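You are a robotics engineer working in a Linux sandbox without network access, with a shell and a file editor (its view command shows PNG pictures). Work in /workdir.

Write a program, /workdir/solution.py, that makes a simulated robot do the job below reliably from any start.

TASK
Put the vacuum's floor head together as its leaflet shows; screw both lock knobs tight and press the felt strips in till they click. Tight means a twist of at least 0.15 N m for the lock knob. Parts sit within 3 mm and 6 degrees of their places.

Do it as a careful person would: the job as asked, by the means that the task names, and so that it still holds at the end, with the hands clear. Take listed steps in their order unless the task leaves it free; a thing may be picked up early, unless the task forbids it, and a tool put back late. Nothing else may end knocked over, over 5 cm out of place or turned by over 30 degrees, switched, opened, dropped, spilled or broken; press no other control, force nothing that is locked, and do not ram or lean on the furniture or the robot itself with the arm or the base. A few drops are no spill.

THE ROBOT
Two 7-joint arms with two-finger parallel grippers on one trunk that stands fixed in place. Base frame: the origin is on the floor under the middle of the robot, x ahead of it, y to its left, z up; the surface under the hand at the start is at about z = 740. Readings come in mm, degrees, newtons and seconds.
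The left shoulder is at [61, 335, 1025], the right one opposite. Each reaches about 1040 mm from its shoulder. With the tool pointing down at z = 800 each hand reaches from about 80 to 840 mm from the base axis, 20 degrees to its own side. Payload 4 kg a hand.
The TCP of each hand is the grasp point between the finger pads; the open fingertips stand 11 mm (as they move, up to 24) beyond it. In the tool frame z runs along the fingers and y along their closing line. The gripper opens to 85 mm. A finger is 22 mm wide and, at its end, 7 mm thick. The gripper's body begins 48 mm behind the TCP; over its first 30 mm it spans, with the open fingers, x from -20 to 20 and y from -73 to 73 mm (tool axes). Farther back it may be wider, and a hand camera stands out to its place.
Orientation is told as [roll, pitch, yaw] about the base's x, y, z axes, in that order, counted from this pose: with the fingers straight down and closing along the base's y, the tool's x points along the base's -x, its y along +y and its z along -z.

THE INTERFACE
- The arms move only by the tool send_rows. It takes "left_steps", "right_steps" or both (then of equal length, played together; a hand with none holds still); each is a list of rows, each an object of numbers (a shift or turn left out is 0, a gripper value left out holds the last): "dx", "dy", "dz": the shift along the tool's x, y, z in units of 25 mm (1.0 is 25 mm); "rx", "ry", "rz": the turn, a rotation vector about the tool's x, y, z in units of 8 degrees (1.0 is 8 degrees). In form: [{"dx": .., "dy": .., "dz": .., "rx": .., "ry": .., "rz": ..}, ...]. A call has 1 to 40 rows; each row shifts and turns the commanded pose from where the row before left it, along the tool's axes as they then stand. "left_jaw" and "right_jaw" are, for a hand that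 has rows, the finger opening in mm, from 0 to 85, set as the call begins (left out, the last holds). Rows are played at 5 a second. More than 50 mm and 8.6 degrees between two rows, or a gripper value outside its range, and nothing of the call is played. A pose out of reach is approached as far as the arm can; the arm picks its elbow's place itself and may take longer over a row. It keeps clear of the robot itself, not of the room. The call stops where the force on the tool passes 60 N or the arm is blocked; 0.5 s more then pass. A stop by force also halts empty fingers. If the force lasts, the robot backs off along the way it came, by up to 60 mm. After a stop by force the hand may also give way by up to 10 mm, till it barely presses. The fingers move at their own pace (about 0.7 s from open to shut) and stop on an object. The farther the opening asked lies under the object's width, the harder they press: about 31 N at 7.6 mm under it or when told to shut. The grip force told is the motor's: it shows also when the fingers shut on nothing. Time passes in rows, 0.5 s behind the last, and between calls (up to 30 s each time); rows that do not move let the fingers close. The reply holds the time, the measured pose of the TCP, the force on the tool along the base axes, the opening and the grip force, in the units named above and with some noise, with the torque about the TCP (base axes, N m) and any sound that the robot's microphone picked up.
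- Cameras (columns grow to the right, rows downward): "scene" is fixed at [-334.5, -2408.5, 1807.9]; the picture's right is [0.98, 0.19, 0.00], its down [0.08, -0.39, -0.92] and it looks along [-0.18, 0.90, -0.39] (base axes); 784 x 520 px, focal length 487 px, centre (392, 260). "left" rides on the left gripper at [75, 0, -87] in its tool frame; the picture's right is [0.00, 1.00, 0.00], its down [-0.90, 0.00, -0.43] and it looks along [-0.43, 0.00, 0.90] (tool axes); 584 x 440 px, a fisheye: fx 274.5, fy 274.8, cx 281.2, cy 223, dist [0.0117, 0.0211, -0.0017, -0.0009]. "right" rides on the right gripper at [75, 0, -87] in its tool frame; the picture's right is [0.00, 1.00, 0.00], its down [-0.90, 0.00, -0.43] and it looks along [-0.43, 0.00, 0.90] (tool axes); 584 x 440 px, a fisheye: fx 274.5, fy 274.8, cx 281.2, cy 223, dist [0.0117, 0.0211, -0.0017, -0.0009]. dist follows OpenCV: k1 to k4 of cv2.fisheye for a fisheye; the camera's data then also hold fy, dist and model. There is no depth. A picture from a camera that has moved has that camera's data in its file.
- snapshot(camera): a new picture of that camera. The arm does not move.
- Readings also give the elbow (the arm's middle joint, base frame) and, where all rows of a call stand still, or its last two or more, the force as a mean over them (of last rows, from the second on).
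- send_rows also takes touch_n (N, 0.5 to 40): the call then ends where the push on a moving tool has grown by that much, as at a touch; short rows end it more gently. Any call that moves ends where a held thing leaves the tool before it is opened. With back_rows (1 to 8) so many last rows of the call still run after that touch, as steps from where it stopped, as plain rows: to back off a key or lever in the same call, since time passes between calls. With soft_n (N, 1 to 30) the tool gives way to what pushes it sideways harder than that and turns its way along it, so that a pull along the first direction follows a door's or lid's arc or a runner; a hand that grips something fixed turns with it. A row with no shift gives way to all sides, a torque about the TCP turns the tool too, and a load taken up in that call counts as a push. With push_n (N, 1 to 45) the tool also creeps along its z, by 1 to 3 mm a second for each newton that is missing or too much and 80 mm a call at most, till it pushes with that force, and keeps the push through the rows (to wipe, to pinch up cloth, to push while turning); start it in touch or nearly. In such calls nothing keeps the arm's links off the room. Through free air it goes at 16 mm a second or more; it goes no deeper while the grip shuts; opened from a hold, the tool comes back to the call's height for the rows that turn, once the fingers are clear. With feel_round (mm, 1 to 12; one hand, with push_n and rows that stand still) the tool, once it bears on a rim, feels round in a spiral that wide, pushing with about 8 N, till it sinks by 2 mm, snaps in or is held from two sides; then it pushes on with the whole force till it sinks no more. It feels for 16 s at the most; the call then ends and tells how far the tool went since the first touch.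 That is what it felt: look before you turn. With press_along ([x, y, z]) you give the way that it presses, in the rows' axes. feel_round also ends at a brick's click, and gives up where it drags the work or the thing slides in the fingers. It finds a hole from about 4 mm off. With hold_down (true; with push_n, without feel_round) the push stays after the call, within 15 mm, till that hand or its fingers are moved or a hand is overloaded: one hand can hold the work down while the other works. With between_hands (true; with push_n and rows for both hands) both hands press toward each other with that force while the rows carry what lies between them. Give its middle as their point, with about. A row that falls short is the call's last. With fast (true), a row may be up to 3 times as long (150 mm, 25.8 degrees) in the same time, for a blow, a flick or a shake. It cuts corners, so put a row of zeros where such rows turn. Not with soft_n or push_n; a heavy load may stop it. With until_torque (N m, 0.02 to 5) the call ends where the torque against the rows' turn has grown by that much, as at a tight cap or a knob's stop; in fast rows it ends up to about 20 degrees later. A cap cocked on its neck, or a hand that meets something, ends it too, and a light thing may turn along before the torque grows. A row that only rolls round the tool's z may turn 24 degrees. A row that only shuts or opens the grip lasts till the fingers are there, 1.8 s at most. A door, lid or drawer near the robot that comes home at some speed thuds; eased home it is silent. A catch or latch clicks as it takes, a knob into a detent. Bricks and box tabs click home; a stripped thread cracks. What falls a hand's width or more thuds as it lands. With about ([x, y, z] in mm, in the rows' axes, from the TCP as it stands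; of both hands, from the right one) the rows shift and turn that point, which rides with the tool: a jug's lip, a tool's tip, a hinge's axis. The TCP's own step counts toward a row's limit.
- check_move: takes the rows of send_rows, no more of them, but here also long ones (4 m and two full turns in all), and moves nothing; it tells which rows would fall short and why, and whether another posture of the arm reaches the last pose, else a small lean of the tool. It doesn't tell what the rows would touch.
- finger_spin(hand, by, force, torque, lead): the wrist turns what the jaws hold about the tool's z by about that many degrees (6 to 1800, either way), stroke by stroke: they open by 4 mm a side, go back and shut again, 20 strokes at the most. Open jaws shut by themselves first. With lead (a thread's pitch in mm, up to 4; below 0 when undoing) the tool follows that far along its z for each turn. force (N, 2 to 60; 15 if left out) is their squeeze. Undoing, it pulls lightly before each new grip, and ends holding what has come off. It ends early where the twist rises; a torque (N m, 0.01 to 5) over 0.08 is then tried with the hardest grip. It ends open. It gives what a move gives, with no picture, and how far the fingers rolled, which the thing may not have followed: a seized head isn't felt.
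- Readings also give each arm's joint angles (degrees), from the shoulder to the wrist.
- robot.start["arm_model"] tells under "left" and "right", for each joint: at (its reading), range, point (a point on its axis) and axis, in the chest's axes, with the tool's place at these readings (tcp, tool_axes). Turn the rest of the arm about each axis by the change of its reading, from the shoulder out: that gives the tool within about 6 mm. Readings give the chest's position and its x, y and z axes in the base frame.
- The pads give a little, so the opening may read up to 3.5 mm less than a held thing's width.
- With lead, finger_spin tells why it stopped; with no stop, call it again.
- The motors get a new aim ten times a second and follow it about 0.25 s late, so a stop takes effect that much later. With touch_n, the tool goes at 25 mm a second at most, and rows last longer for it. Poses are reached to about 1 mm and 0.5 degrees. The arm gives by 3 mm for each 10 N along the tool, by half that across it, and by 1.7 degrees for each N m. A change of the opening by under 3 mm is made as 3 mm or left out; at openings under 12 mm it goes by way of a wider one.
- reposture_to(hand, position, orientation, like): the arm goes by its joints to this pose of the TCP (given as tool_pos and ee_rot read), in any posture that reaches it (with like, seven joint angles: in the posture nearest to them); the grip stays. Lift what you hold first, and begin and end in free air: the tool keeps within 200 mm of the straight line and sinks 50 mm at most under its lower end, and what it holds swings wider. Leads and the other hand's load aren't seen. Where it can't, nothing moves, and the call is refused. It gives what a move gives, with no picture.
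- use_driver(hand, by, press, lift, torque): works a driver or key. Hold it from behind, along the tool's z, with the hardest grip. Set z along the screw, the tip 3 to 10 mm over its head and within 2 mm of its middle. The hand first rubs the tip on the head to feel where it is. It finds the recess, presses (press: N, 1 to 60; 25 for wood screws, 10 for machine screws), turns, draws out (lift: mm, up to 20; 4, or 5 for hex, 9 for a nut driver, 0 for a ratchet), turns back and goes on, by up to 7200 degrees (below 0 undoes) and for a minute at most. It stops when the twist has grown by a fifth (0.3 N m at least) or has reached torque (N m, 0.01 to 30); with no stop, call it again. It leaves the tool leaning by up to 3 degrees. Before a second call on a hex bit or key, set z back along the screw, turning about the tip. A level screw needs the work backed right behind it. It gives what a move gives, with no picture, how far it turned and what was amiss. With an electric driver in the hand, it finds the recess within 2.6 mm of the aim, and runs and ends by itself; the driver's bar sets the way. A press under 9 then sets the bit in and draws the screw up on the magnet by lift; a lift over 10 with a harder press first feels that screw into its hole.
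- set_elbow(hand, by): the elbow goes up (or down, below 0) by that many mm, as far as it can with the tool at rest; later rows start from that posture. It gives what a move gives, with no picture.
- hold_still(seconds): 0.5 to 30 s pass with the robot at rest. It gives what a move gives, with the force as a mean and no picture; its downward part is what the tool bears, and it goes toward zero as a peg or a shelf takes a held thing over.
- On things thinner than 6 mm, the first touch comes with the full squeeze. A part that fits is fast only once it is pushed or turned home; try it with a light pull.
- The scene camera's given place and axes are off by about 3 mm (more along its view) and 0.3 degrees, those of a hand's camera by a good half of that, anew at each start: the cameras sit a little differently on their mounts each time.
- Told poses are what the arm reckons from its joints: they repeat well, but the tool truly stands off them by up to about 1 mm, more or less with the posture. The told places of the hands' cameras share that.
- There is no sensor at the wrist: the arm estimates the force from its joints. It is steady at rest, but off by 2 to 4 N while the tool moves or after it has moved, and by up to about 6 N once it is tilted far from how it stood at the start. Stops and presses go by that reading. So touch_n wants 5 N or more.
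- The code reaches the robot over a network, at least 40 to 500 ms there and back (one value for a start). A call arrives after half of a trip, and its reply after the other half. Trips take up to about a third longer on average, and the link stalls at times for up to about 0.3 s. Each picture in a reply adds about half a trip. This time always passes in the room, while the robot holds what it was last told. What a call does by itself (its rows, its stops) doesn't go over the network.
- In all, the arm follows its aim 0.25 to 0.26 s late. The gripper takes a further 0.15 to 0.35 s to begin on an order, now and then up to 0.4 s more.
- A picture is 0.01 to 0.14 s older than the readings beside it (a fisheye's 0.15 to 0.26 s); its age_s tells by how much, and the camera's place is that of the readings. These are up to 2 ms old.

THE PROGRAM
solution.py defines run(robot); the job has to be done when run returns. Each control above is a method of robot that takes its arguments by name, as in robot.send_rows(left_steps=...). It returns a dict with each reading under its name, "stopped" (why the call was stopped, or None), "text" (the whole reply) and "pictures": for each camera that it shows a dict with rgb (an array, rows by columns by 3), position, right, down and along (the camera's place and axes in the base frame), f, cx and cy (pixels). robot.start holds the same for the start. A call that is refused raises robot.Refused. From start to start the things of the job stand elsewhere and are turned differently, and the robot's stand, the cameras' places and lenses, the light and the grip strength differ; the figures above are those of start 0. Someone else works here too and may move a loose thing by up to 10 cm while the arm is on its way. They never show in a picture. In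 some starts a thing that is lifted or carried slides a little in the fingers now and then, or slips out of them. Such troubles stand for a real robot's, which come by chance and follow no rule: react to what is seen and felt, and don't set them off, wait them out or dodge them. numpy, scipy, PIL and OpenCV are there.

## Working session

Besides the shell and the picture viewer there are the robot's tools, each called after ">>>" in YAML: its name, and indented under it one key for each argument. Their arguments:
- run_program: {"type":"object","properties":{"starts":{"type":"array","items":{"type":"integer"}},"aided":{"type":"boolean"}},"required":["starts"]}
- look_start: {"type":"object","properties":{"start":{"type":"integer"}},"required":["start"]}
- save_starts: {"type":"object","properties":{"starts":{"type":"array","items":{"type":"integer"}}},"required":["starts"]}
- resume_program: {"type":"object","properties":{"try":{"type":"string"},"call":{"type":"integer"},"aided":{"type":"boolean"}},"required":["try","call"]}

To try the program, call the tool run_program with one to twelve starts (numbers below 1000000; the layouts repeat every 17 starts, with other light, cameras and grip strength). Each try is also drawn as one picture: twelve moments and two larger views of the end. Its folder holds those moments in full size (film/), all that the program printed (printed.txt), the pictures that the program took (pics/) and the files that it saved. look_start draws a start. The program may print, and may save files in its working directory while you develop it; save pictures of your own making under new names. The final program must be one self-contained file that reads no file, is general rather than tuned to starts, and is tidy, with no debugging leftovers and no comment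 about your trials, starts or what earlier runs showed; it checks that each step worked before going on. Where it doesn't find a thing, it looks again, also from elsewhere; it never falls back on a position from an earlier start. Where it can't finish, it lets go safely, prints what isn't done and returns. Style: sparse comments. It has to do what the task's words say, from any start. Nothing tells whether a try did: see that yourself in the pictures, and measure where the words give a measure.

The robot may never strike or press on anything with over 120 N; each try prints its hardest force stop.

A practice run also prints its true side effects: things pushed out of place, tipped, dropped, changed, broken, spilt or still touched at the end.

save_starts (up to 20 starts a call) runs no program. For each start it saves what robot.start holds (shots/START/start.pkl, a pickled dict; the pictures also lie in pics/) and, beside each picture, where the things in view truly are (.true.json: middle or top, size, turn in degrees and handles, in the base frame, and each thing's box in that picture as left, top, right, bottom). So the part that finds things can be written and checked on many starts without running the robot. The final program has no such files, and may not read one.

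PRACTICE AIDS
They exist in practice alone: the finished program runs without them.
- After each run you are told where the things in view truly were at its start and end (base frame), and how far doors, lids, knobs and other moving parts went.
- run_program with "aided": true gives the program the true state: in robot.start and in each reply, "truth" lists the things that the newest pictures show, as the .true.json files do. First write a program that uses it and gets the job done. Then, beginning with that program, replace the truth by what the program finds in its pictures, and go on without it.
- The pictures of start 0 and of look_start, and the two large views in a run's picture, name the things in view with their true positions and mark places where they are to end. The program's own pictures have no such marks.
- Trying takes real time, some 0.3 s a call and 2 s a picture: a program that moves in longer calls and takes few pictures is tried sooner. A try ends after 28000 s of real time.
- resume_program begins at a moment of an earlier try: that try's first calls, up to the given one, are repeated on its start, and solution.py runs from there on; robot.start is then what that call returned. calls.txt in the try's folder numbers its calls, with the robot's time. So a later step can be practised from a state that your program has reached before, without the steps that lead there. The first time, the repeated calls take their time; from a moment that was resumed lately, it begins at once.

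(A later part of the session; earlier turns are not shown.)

```bash
cat /tmp/bash_jobs.1000/ec8a4c42cd11/rc 2>/dev/null; cat /tmp/o1 /tmp/o2 | cut -c1-220 | tail -60
```

```text
68 955 bearing block 3 views [-128.   45.   15.] seen 3 [1] OK 8s
68 1124 rear wheel 3 views [ 219. -104.    1.] seen 3 [3, 368, 368] OK 30s
68 1234 rear wheel 3 views [ 218. -104.    2.] seen 0 [142, 319, 309] MISS 51s
68 1319 rear wheel 12 views [ 218. -104.    2.] seen 3 [2, 474, 321] OK 41s
68 1382 rear wheel 3 views [ 218. -104.    2.] seen 0 [319, 380] MISS 52s
68 1467 rear wheel 12 views [ 218. -104.    2.] seen 2 [1, 337, 342] OK 49s
68 1558 rear wheel 3 views [104.  89.  12.] seen 3 [1, 1, 1] OK 38s
68 1657 rear wheel 3 views [110.  91.  13.] seen 3 [1] OK 8s
68 1803 front roller 3 views [ -43. -103.   17.] seen 3 [2] OK 6s
68 2010 front roller 3 views [-47.  68.  44.] seen 3 [2] OK 6s
68 2310 lock knob 3 views [-57. -96.  49.] seen 3 [1] OK 7s
68 2417 lock knob 3 views [ 50. -59.  49.] seen 3 [2] OK 7s
68 2568 felt strip 3 views [-97. 155.   2.] seen 3 [2] OK 6s
68 2675 felt strip 3 views [15. 76. 51.] seen 3 [2] OK 7s
69 188 suction throat 3 views [ 17. -65.  43.] seen 3 [1] OK 8s
69 332 brush motor 3 views [ 13. -69.  33.] seen 3 [1] OK 7s
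69 469 idler gear 3 views [-48. -98.  12.] seen 3 [3] OK 6s
69 676 bearing block 3 views [  19. -107.   15.] seen 3 [3] OK 7s
69 921 bearing block 3 views [-42. 106.  17.] seen 3 [221, 217, 1] MISS 11s
69 1213 rear wheel 3 views [ 60. -96.  64.] seen 3 [1, 1] OK 12s
69 1258 rear wheel 3 views [ 60. -97.  64.] seen 3 [309, 1, 209] MISS 43s
69 1379 rear wheel 3 views [72. -6. 64.] seen 3 [1, 261, 265] OK 43s
69 1536 front roller 3 views [   2. -152.    8.] seen 3 [1] OK 6s
69 1638 front roller 3 views [-42.  34.  17.] seen 3 [1] OK 7s
69 1699 front roller 3 views [-48.  14.  14.] seen 3 [1] OK 7s
69 1909 lock knob 3 views [  38. -171.    4.] seen 3 [0, 106, 55] OK 36s
69 1995 lock knob 12 views [  38. -171.    4.] seen 6 [0] OK 28s
69 2059 lock knob 3 views [  38. -171.    4.] seen 3 [0, 53, 73] OK 21s
70 147 suction throat 3 views [-19. -58.  30.] seen 3 [1] OK 10s
70 282 brush motor 3 views [ 17. -36.  33.] seen 3 [1] OK 10s
70 383 idler gear 3 views [  37. -110.   16.] seen 3 [1, 205, 179] OK 19s
70 469 idler gear 12 views [  37. -110.   16.] seen 6 [1, 265, 123] OK 27s
70 749 bearing block 3 views [-18. -64.  10.] seen 3 [1] OK 8s
70 927 bearing block 3 views [40. 65. 15.] seen 3 [1] OK 8s
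70 1139 rear wheel 3 views [  93. -101.   13.] seen 3 [2, 3] OK 14s
70 1284 rear wheel 3 views [  71. -162.   22.] seen 3 [2] OK 8s
70 1390 rear wheel 3 views [ 56. -74.  51.] seen 3 [1] OK 9s
70 1453 rear wheel 3 views [-128.  359.   11.] seen 3 [1] OK 7s
70 1587 rear wheel 3 views [-124.  348.   22.] seen 3 [1, 1, 270] OK 39s
70 1638 rear wheel 3 views [-124.  348.   22.] seen 3 [1, 1, 249] OK 38s
70 1736 front roller 3 views [-42. -70.  43.] seen 3 [1] OK 7s
70 1917 front roller 3 views [-51.  40.  16.] seen 3 [1] OK 7s
70 2166 lock knob 3 views [-104. -161.    3.] seen 2 [1] OK 6s
70 2270 lock knob 3 views [   7. -146.    4.] seen 3 [1] OK 24s
70 2358 lock knob 12 views [   7. -146.    4.] seen 7 [0] OK 33s
70 2421 lock knob 3 views [   7. -146.    4.] seen 3 [1] OK 15s
70 2486 lock knob 12 views [   7. -146.    4.] seen 6 [1] OK 22s
70 2550 lock knob 3 views [   7. -146.    4.] seen 3 [2] OK 13s
70 2636 lock knob 12 views [   7. -146.    4.] seen 7 [1, 247] OK 25s
70 2743 felt strip 3 views [62. 47. 49.] seen 3 [1, 1, 281] OK 39s
70 2902 felt strip 3 views [-11.  96.  49.] seen 3 [1] OK 7s
74 186 suction throat 3 views [-18. -41.  21.] seen 3 [1] OK 8s
74 284 brush motor 3 views [  48. -162.    8.] seen 3 [1] OK 8s
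74 383 idler gear 3 views [  13. -111.   13.] seen 3 [1] OK 6s
74 589 bearing block 3 views [-12. -46.  10.] seen 3 [1] OK 8s
74 759 bearing block 3 views [-29. 143.  14.] seen 3 [281, 236, 4] MISS 30s
74 847 bearing block 12 views [-29. 143.  14.] seen 6 [1, 246, 444] OK 48s
74 910 bearing block 3 views [-29. 143.  14.] seen 3 [195] MISS 5s
74 997 bearing block 12 views [-29. 143.  14.] seen 7 [368, 235, 243] MISS 58s
74 1061 bearing block 3 views [-29. 143.  14.] seen 3 [366, 243, 263] MISS 42s
```

```bash
cd /workdir/dev; cat src/10_geometry.py src/20_shapes.py src/25_colours.py
```

```text
"""Puts the vacuum's floor head together in the order of its leaflet.

The hand cameras are calibrated on the shell. Each part is then found by its colours and edges, gripped,
measured in the hand together with its seat, let down by touch and checked. Units: mm, degrees, N.
"""
import itertools
import re
from collections import namedtuple
from contextlib import suppress
from functools import cached_property, lru_cache

import cv2
import numpy as np
from scipy.spatial import cKDTree
from scipy.spatial.transform import Rotation

X, Y, Z = np.eye(3)
norm = np.linalg.norm


class Trouble(Exception):
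    """A step did not work out."""


class OutOfReach(Trouble):
    """An arm cannot take up a pose."""


class Failure(Exception):
    """The job cannot go on."""


# Poses, as 4 x 4 matrices

def frame(axes=np.eye(3), origin=(0, 0, 0)):
    pose = np.eye(4)
    pose[:3, :3], pose[:3, 3] = axes, origin
    return pose


def shift(x=0, y=0, z=0):
    return frame(origin=(x, y, z))


def twist(v):
    return frame(Rotation.from_rotvec(v[3:], degrees=True).as_matrix(), v[:3])


def untwist(pose):
    return np.r_[pose[:3, 3], Rotation.from_matrix(pose[:3, :3]).as_rotvec(degrees=True)]


def turn(axis, degrees):
    return twist(np.r_[0, 0, 0, np.asarray(axis) * degrees])


def inv(pose):
    return frame(pose[:3, :3].T, -pose[:3, :3].T @ pose[:3, 3])


def apply(pose, points):
    origin = pose[:3, 3] if pose.ndim == 2 else pose[:, None, :3, 3]
    return np.asarray(points) @ pose[..., :3, :3].swapaxes(-1, -2) + origin


def turned(pose, rotation):
    """The pose turned about its own origin by a rotation given in base axes."""
    return frame(rotation[:3, :3] @ pose[:3, :3], pose[:3, 3])


def unit(v):
    return v / (norm(v, axis=-1, keepdims=True) + 1e-12)


def angle(a, b):
    return np.degrees(np.arccos(np.clip(unit(a) @ unit(b), -1, 1)))


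def swing(a, b):
    """The shortest turn from direction a to direction b."""
    return turn(unit(np.cross(a, b)), angle(a, b))


def wrap(degrees):
    return (degrees + 180) % 360 - 180


def heading(v):
    return np.degrees(np.arctan2(v[1], v[0]))


def yaw_of(pose):
    return heading(pose[:3, 0])


def level(pose):
    return frame(turn(Z, yaw_of(pose))[:3, :3], pose[:3, 3])


def in_chunks(function, items, size):
    return np.concatenate([function(items[k:k + size]) for k in range(0, len(items), size)], axis=-1)


DOWN = turn(Y, 180)


def tool_pose(position, yaw, lean=(0, 0, 0)):
    return twist(np.r_[position, lean]) @ turn(Z, yaw) @ DOWN


def yaw_and_lean(tool):
    lean = swing(-Z, tool[:3, 2])
    return yaw_of(inv(lean) @ tool @ DOWN), untwist(lean)[3:]


# Shapes, made of boxes and rods

def spread_directions(n):
    z, t = 1 - (2 * np.arange(n) + 1) / n, np.arange(n) * np.pi * (3 - 5 ** 0.5)
    return np.c_[np.sqrt(1 - z * z) * np.cos(t), np.sqrt(1 - z * z) * np.sin(t), z]


DIRECTIONS = spread_directions(120)
Solid = namedtuple('Solid', 'lo hi axis colour sharp')


def box(xs, ys, zs, colour=None, sharp=True):
    ends = np.sort(np.array([xs, ys, zs], float))
    return Solid(ends[:, 0], ends[:, 1], -1, colour, sharp)


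def rod(axis, middle, radius, ends, colour=None, sharp=True):
    spans = [(c - radius, c + radius) for c in middle]
    spans.insert(axis, ends)
    return box(*spans, colour, sharp)._replace(axis=axis)


def span(middle, half):
    return middle - half, middle + half


def fence(x, y, a, b, wall, zs, colour, sharp=True):
    return [solid for s in (-1, 1) for solid in (
        box(span(x, a + wall), (y + s * b, y + s * (b + wall)), zs, colour, sharp),
        box((x + s * a, x + s * (a + wall)), span(y, b), zs, colour, sharp))]


def forks(x, y, apart, size, slot, zs, colour):
    """Two slotted posts that carry an axle; zs are their foot, the slot's floor and their top."""
    solids = []
    for ys in (span(y - apart, size[1]), span(y + apart, size[1])):
        solids.append(box(span(x, size[0]), ys, zs[:2], colour))
        solids += [box((x + s * slot, x + s * size[0]), ys, zs[1:], colour) for s in (-1, 1)]
    return solids


class Shape:
    def __init__(self, solids, step=2.0):
        self.solids, self.step = solids, step
        lo, hi = np.array([s.lo for s in solids]), np.array([s.hi for s in solids])
        self.middles, self.halves = (lo + hi) / 2, (hi - lo) / 2
        axes = np.array([s.axis for s in solids])
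        self.rods = axes >= 0
        self.across = (np.arange(3) != axes[:, None]) & self.rods[:, None]
        self.lo, self.hi = lo.min(0), hi.max(0)
        self.middle, self.radius = (self.lo + self.hi) / 2, norm(self.hi - self.lo) / 2
        self.large = self.radius > 100
        signs = list(itertools.product((-1, 1), repeat=3))
        self.corners = (self.middles[:, None] + self.halves[:, None] * signs).reshape(-1, 3)
        self.edge_points, self.edge_ways = self._creases()
        self.skin, self.normals, self.areas, self.colours = self._skin()
        self.surface = np.vstack([self.skin, self.edge_points])

    def distance(self, points):
        if len(points) > 1000:
            return in_chunks(self.distance, points, 1000)
        offset = np.abs(points[:, None] - self.middles)
        q = offset - self.halves
        if self.rods.any():
            radial = norm(offset * self.across, axis=2) - (self.halves * self.across).max(1)
            q = np.where(self.across, radial[..., None], q)
        outer = np.maximum(q, 0) ** 2 * np.where(self.across, 0.5, 1)
        return (np.sqrt(outer.sum(2)) + np.minimum(q.max(2), 0)).min(1)

    def hides(self, eye, points):
        """Which of the points lie behind the shape, seen from the eye."""
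        return self.entries(eye, points).min(0) < 0.999

    def entries(self, eye, points):
        """Per solid and point: at what share of the way from the eye the line of sight enters the solid."""
        if len(points) > 1000:
            return in_chunks(lambda some: self.entries(eye, some), points, 1000)
        halves = np.maximum(self.halves - 0.05, 0.01)
        o = (eye - self.middles) / halves
        d = (points - eye)[:, None] / halves
        d = np.where(np.abs(d) < 1e-9, 1e-9, d)
        near, far = ((-np.sign(d) - o) / d).max(2), ((np.sign(d) - o) / d).min(2)
        r = self.rods
        if r.any():
            dr, origin = d[:, r] * self.across[r], o[r] * self.across[r]
            a, b = (dr * dr).sum(2), (dr * origin).sum(2)
            square = b * b - a * ((origin * origin).sum(1) - 1)
            root = np.sqrt(np.maximum(square, 0))
            near[:, r] = np.maximum(near[:, r], (-b - root) / a)
            far[:, r] = np.where(square > 0, np.minimum(far[:, r], (root - b) / a), -1)
        return np.where((near < far) & (far > 0), near, np.inf).T

    def edges(self, eye):
        """Points and directions of the creases and outlines that the eye sees."""
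        points, ways = [self.edge_points], [self.edge_ways]
        for solid, middle, half in zip(self.solids, self.middles, self.halves):
            if solid.axis < 0 or not solid.sharp:
                continue
            along, radius = np.eye(3)[solid.axis], half[solid.axis - 1]
            sight = (eye - middle) * (1 - along)
            cos = radius / max(norm(sight), 1e-6)
            if cos < 0.9:
                line = middle + self._ticks(half[solid.axis])[:, None] * along
                for s in (-1, 1):
                    out = cos * unit(sight) + s * np.sqrt(1 - cos * cos) * np.cross(along, unit(sight))
                    points.append(line + radius * out)
                    ways.append(np.tile(along, (len(line), 1)))
        points, ways = np.vstack(points), np.vstack(ways)
        seen = ~self.hides(eye, points)
        return points[seen], ways[seen]

    def _pick(self, total):
        return np.random.default_rng(0).permutation(total)[:900 if self.large else 260]

    def _seen(self, points):
        return np.array([~self.hides(self.middle + 2000 * way, points) for way in DIRECTIONS])

    @cached_property
    def skin_sample(self):
        """Some skin points with normal, area and colour, and from which of the DIRECTIONS each one is seen."""
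        pick = self._pick(len(self.skin))
        points, normals = self.skin[pick], self.normals[pick]
        seen = self._seen(points + 0.5 * normals) | (DIRECTIONS @ normals.T < 0.15)
        return points, normals, self.areas[pick] * len(self.skin) / len(pick), self.colours[pick], seen

    @cached_property
    def edge_sample(self):
        pick = self._pick(len(self.edge_points))
        length = self.step * len(self.edge_points) / len(pick)
        return self.edge_points[pick], self.edge_ways[pick], length * self._seen(self.edge_points[pick])

    def _ticks(self, half, step=None):
        n = max(1, round(2 * half / (step or self.step)))
        return ((np.arange(n) + 0.5) / n * 2 - 1) * half

    @staticmethod
    def _ring(axis, radius, step):
        t = np.linspace(0, 2 * np.pi, max(8, int(2 * np.pi * radius / step)), endpoint=False)[:, None]
        return np.cos(t) * np.eye(3)[axis - 2] + np.sin(t) * np.eye(3)[axis - 1]

    def _creases(self):
        points, ways, sides = [np.empty((0, 3))], [np.empty((0, 3))], [np.empty((0, 3))]
        for solid, middle, half in zip(self.solids, self.middles, self.halves):
            if solid.sharp and solid.axis < 0:
                for k, p, q in itertools.product(range(3), (-1, 1), (-1, 1)):
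                    a, b, c = np.eye(3)[[k, k - 2, k - 1]]
                    points.append(middle + (p * b + q * c) * half + self._ticks(half[k])[:, None] * a)
                    ways.append(np.tile(a, (len(points[-1]), 1)))
                    sides.append(np.tile(b, (len(points[-1]), 1)))
            elif solid.sharp:
                a, radius = np.eye(3)[solid.axis], half[solid.axis - 1]
                ring = self._ring(solid.axis, radius, self.step)
                for end in (-1, 1):
                    points.append(middle + end * a * half + radius * ring)
                    ways.append(np.cross(a, ring))
                    sides.append(ring)
        points, ways, sides = np.vstack(points), np.vstack(ways), np.vstack(sides)
        filled = sum(self.distance(points + 0.15 * (p * sides + q * np.cross(ways, sides))) < 0
                     for p in (-1, 1) for q in (-1, 1))
        return points[filled % 2 == 1], ways[filled % 2 == 1]

    def _skin(self):
        step = 1.5 * self.step
        points, normals, areas, colours = [], [], [], []

        def add(p, n, area, colour):
            points.append(p)
            normals.append(np.broadcast_to(n, p.shape))
            areas.extend([area] * len(p))
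            colours.extend([colour or ''] * len(p))

        for solid, middle, half in zip(self.solids, self.middles, self.halves):
            for k in range(3) if solid.axis < 0 else [solid.axis]:
                a, b, c = np.eye(3)[[k, k - 2, k - 1]]
                u, v = np.meshgrid(self._ticks(half[k - 2], step), self._ticks(half[k - 1], step))
                face = u.reshape(-1, 1) * b + v.reshape(-1, 1) * c
                area = 4 * half[k - 2] * half[k - 1] / len(face)
                if solid.axis >= 0:
                    radius = half[k - 1]
                    face = face[norm(face, axis=1) < radius]
                    ring, ticks = self._ring(k, radius, step), self._ticks(half[k], step)
                    for t in ticks:
                        add(middle + t * a + radius * ring, ring,
                            4 * np.pi * radius * half[k] / len(ring) / len(ticks), solid.colour)
                for end in (-1, 1):
                    add(middle + end * a * half + face, end * a, area, solid.colour)
        points, normals = np.vstack(points), np.vstack(normals)
        outer = self.distance(points + 0.2 * normals) > 0
        return points[outer], normals[outer], np.array(areas)[outer], np.array(colours)[outer]


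Body = namedtuple('Body', 'shape pose')


def tip_depth(gap):
    """How far the fingertips stand beyond the TCP; they swing forward as they shut."""
    return np.sqrt(57.15 ** 2 - (min(gap, 85) / 2 - 5.35) ** 2) - 32.4


@lru_cache(maxsize=None)
def gripper(gap):
    h, tip = gap / 2, tip_depth(gap)
    solids = [box((-20, 20), (-40, 40), (-78, -50)), box((-40, 40), (-45, 45), (-200, -78)),
              box((40, 100), (-25, 25), (-135, -85))]
    for s in (-1, 1):
        solids += [box((-11, 11), (s * h, s * (h + 7.2)), (tip - 38, tip)),
                   box((-7.5, 7.5), (s * (h + 7.2), s * (h + 12.8)), (tip - 38, tip - 5.5)),
                   box((-16, 16), (s * (h + 1), s * (h + 20)), (tip - 44, tip - 38)),
                   box((-18, 18), (s * h, s * (h + 32)), (tip - 56, tip - 44)),
                   box((-19.5, 19.5), (s * min(h, 20), s * max(h + 32, h / 2 + 50)), (tip - 75, tip - 56)),
                   box((-19.5, 19.5), (s * 10, s * 73), (-95, tip - 75))]
    return Shape([solid._replace(sharp=False) for solid in solids], step=12)


def shell_shape():
    """Origin under the middle of the box, x toward the neck, z up."""
    c = 'purple'
    solids = fence(0, 0, 61.1, 122.2, 2.85, (0.8, 39.7), c) + [box((-61.1, 61.1), (-122.2, 122.2), (0.8, 4), c)]
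    solids += fence(33, 0, 24.5, 19.5, 3, (4, 9), c, False) + fence(25, -62, 13.4, 20.4, 2.5, (4, 21.5), c, False)
    solids += [box((11.6, 38.4), (-82.4, -41.6), (4, 16.5), c, False),
               box((63.95, 117.5), (-21.8, 21.8), (0.8, 39.2), c), box((63.95, 117.5), (-51.8, 51.8), (0.8, 4), c),
               rod(0, (0, 21), 16, (117.5, 146), 'grey', False)]
    solids += forks(6.6, -94, 5.24, (5.85, 1.8), 2.9, (4, 24.3, 29.7), c)
    for s in (-1, 1):
        solids += fence(-18, s * 110, 11.45, 6.45, 2.3, (4, 15.6), c)
        solids += forks(-50, s * 70, 12.6, (5.8, 2.05), 2.65, (4, 34.6, 39.6), c)
        solids += forks(90, s * 38, 9.85, (6.7, 2.15), 3.5, (4, 31.7, 35.4), c)
        solids += [rod(2, (48, s * 100), 7.1, (4, 40), c), rod(2, (48, s * 100), 3.05, (40, 52.8), 'grey')]
    return Shape(solids, step=4)


def plate_shape():
    c, zs = 'grey', (0, 3)
    solids = [box(xs, ys, zs, c) for xs, ys in (
        ((-1.1, 64), (-125.2, 125.2)), ((-39.25, -35), (-125.2, 125.2)), ((-64, -61.1), (-125.2, 125.2)),
        ((-61.1, -39.25), (-58.65, 58.65)), ((64, 118), (-29.75, 29.75)))]
    solids.append(box((13.2, 20.6), (-13.7, 13.7), (3, 12), c))
    for s in (-1, 1):
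        solids += [box(xs, (s * ys[0], s * ys[1]), zs, c) for xs, ys in (
            ((-35, -1.1), (86.7, 125.2)), ((-61.1, -39.25), (81.5, 125.2)), ((64, 118), (46.5, 52.1)),
            ((114.9, 118), (29.75, 46.5)), ((64, 65.3), (29.75, 46.5)))]
        solids += fence(17, s * 58, 6.3, 30.3, 2, (3, 5), c, False) + [rod(2, (48, s * 100), 3, (3, 3.2), 'black')]
    return Shape(solids, step=4)


SHELL, PLATE = shell_shape(), plate_shape()
CLOSED_SHELL = Shape(SHELL.solids + [s._replace(lo=s.lo + 40 * Z, hi=s.hi + 40 * Z) for s in PLATE.solids], step=4)
THROAT = Shape([box((-23.9, 23.9), (s * 16.2, s * 18.9), (0, 34.8), 'teal') for s in (-1, 1)] + [
    box((-23.9, 23.9), (-16.2, 16.2), (0, 3), 'teal'), box((0, 23.9), (-16.2, 16.2), (32.3, 34.8), 'teal'),
    box((21, 22), (-16.2, 16.2), (3, 32.3), 'teal', False)])
MOTOR = Shape([box((-12.4, 12.4), (-19.6, 16.7), (0.7, 19.3), 'steel'),
               box((-12.6, 12.6), (16.7, 19.6), (0.4, 19.6), 'black'),
               rod(1, (0, 10), 1.2, (-29.2, -19.6), 'steel', False), rod(1, (0, 10), 5.2, (-35.2, -29.2), 'brass')])
BLOCK = Shape([box((-11, 11), (-6, 6), (0, 19.6), 'white')] + [
    box((s * 3.5, s * 11), (-6, 6), (19.6, 34.9), 'white') for s in (-1, 1)], step=1.5)
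IDLER = Shape([rod(1, (0, 0), 11.4, (-2.85, 2.85), 'orange'), rod(1, (0, 0), 2, (-7.3, 7.3), 'steel', False)], step=1.2)
ROLLER = Shape([rod(1, (0, 0), 9.7, (-9.85, 9.85), 'yellow'), rod(1, (0, 0), 2, (-14.8, 14.8), 'steel', False)],
               step=1.5)
WHEEL = Shape([rod(1, (0, 0), 23.7, (-6.6, 6.6), 'black'), rod(1, (0, 0), 15.2, (-6.85, 6.85), 'grey'),
               rod(1, (0, 0), 2.9, (-12.2, 12.2), 'steel', False)])
BRUSH = Shape([rod(1, (0, 0), 13.7, (-70, 82), 'brush', False), rod(1, (0, 0), 13.7, (-84.3, -70), 'brush'),
               rod(1, (0, 0), 13.7, (82, 96.3), 'brush'), rod(1, (0, 0), 2.9, (-117, 117), 'steel'),
               rod(1, (0, 0), 11, (-97.3, -91), 'white'), rod(1, (0, 0), 5.75, (-91, 103.3), 'white')], step=2.5)
BRISTLES = Shape([rod(1, (0, 0), 17.5, (-84.3, 96.3), 'brush')] + BRUSH.solids[3:], step=2.5)
KNOB = Shape([rod(2, (0, 0), 12.55, (2.6, 11.6), 'blue'), rod(2, (0, 0), 8, (0.1, 2.6), 'brass'),
              rod(2, (0, 0), 3, (-0.1, 11.8), 'black')], step=1.5)
FELT = Shape([box((-5.75, 5.75), (-29.7, 29.7), (6.3, 9.3), 'red'), box((-5.8, 5.8), (-29.8, 29.8), (0, 6.3), 'dark')])


def board_shape():
    """The board with its mat and cradles, in the frame of the shell as it first lies."""
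    c = 'wood'
    solids = [box((-160, 175), (-410, 410), (-11, -2), c), box((-71, 126), (-131, 131), (-2, 0), 'mat')]
    solids += forks(118, -278, 108, (8, 4), 3.5, (-2, 19, 25), c) + forks(-117, -330, 5.4, (6, 2), 2.6, (-2, 16, 21), c)
    solids += [box((-40, 90), span(y, 5), (-2, 12), c) for y in (173, 383)] + [box((121, 135), (260, 296), (-2, 12), c)]
    for y in (-195, -260):
        solids += forks(-117, y, 12.6, (6, 2), 2.6, (-2, 16, 21), c) + forks(-37, y, 10, (7, 2.2), 3.5, (-2, 22, 28), c)
    return Shape(solids, step=8)


BOARD = board_shape()
TABLE = Shape([box((-200, 500), (-600, 600), (-40, -11), 'green', False)], step=200)
LEAFLET = Shape([box((185 + 20 * k, 420), (-280, 280), (-11, 4 + 15 * k), sharp=False) for k in range(10)], step=100)


# Colours as Gaussian mixtures over tints less the board's tint: weight, mean and whitening matrix

COLOURS = {
    'wood': [(0.85, 0.00, -0.01, -0.06, 37.4, 11.8, 22.8, 0.6, -1.8, 3.4),
             (0.12, 0.03, -0.07, -0.45, 30.1, 11.3, 10.4, 0.9, -2.3, 2.1),
             (0.028, 0.08, -0.07, -1.10, 20.8, 1.0, 12.4, -0.1, -0.5, 2.5)],
    'green': [(0.74, -0.42, 0.12, -0.36, 22.0, -4.0, 30.5, -1.1, -1.4, 4.0),
              (0.26, -0.47, 0.10, -0.70, 14.5, -9.4, 19.3, -1.0, -2.1, 2.4)],
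    'mat': [(1, -0.20, 0.31, -1.05, 32.1, 4.0, 30.8, -0.6, 0.6, 3.1)],
    'grey': [(0.72, -0.16, 0.29, -0.32, 33.6, 12.6, 24.8, 0.5, -1.0, 3.0),
             (0.28, -0.03, 0.13, -0.71, 20.6, 6.9, 4.9, -0.4, -0.8, 2.7)],
    'purple': [(0.71, 0.28, 1.02, -0.60, 24.4, -13.9, 4.8, -0.4, 1.9, 2.3),
               (0.29, 0.32, 1.08, -1.17, 14.3, -5.7, 4.4, -1.3, 0.8, 2.0),
               (0.1, 0.05, 0.58, -2.55, 9.0, -3.0, 3.6, -0.8, -0.5, 2.8)],
    'teal': [(0.61, -1.01, 0.27, -0.84, 3.1, 1.0, 29.8, -0.7, -0.3, 1.5),
             (0.39, -0.79, 0.14, -0.89, 4.5, 15.5, 13.3, -1.1, -1.4, 2.8),
             (0.15, -1.05, 0.35, -1.70, 3.2, 0.0, 9.0, 0.0, 0.0, 1.9)],
    'steel': [(0.5, -0.15, 0.28, -0.11, 38.2, 13.2, 30.5, 0.2, -0.2, 2.5),
              (0.25, -0.18, 0.33, -0.42, 30.0, 11.5, 23.0, 0.0, -0.5, 3.5),
              (0.25, -0.01, 0.02, -0.60, 23.2, 8.0, 7.0, 0.4, -0.8, 3.1)],
    'black': [(0.77, -0.06, 0.21, -1.60, 19.2, 10.7, 8.9, 0.2, -0.4, 2.1),
              (0.23, 0.18, 0.00, -1.42, 7.1, 0.5, 5.6, 0.3, 0.1, 1.7)],
    'brass': [(0.9, 0.14, -0.92, -0.32, 15.2, 2.4, 2.1, 1.9, -0.7, 2.8),
              (0.1, 0.35, -0.70, -1.10, 6.0, 0.0, 2.9, 0.0, 0.0, 2.5)],
    'white': [(0.8, -0.14, 0.24, -0.01, 31.5, 16.0, 20.7, -0.2, -1.8, 2.4),
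              (0.2, -0.04, 0.10, -0.65, 22.0, 9.0, 14.0, 0.0, -0.3, 2.3)],
    'orange': [(0.56, 0.47, -0.66, -0.13, 19.7, 5.1, 4.5, 2.5, -1.1, 3.2),
               (0.44, 0.26, -0.27, -0.58, 10.0, 7.9, 4.4, 0.2, -1.0, 2.8),
               (0.12, 0.72, -0.40, -1.05, 9.0, 0.0, 4.0, 0.0, 0.0, 2.2)],
    'yellow': [(0.74, 0.04, -1.09, 0.05, 31.6, 2.1, 3.6, 2.1, -1.3, 4.0),
               (0.26, 0.09, -0.55, -0.47, 22.2, 2.1, 2.2, 2.0, -0.5, 3.2),
               (0.15, 0.17, -1.10, -0.95, 14.0, 0.0, 3.0, 0.0, 0.0, 2.2)],
    'blue': [(0.83, -0.63, 0.80, -0.02, 11.3, 20.2, 11.0, 0.0, 1.4, 3.9),
             (0.17, -0.27, 0.61, -0.89, 14.3, 10.0, 4.7, 1.3, 0.0, 2.4),
             (0.1, -0.65, 0.97, -0.90, 5.3, 0.0, 6.3, 0.0, 0.0, 2.2)],
    'red': [(0.88, 1.00, 0.23, -0.15, 4.7, 4.2, 21.8, 1.4, 0.1, 3.5),
            (0.12, 0.44, 0.17, -0.94, 4.3, 2.5, 8.2, 0.1, -0.7, 1.6)],
    'brush': [(0.62, -0.11, 0.27, -1.21, 26.9, 1.6, 27.7, 0.3, 0.6, 1.6),
              (0.22, 0.66, 0.23, -0.68, 3.9, 13.2, 21.8, -0.9, 1.0, 2.0),
              (0.16, -0.01, 0.20, -1.70, 9.6, 2.9, 11.1, -0.7, -0.6, 2.9)],
    'dark': [(0.4, -0.11, 0.27, -1.15, 22.0, 1.6, 20.0, 0.3, 0.6, 2.2),
             (0.3, -0.06, 0.21, -1.60, 19.2, 10.7, 8.9, 0.2, -0.4, 2.1),
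             (0.3, -0.12, 0.27, -0.50, 22.0, 6.0, 18.0, 0.3, -0.6, 2.5)],
}
BLENDS = {'brush', 'dark'}
ALIKE = [('white', 'steel', 'grey', 'mat', 'dark', 'brush'), ('black', 'mat', 'dark', 'brush'), ('brush', 'red'),
         ('brass', 'yellow'), ('brass', 'orange')]
```

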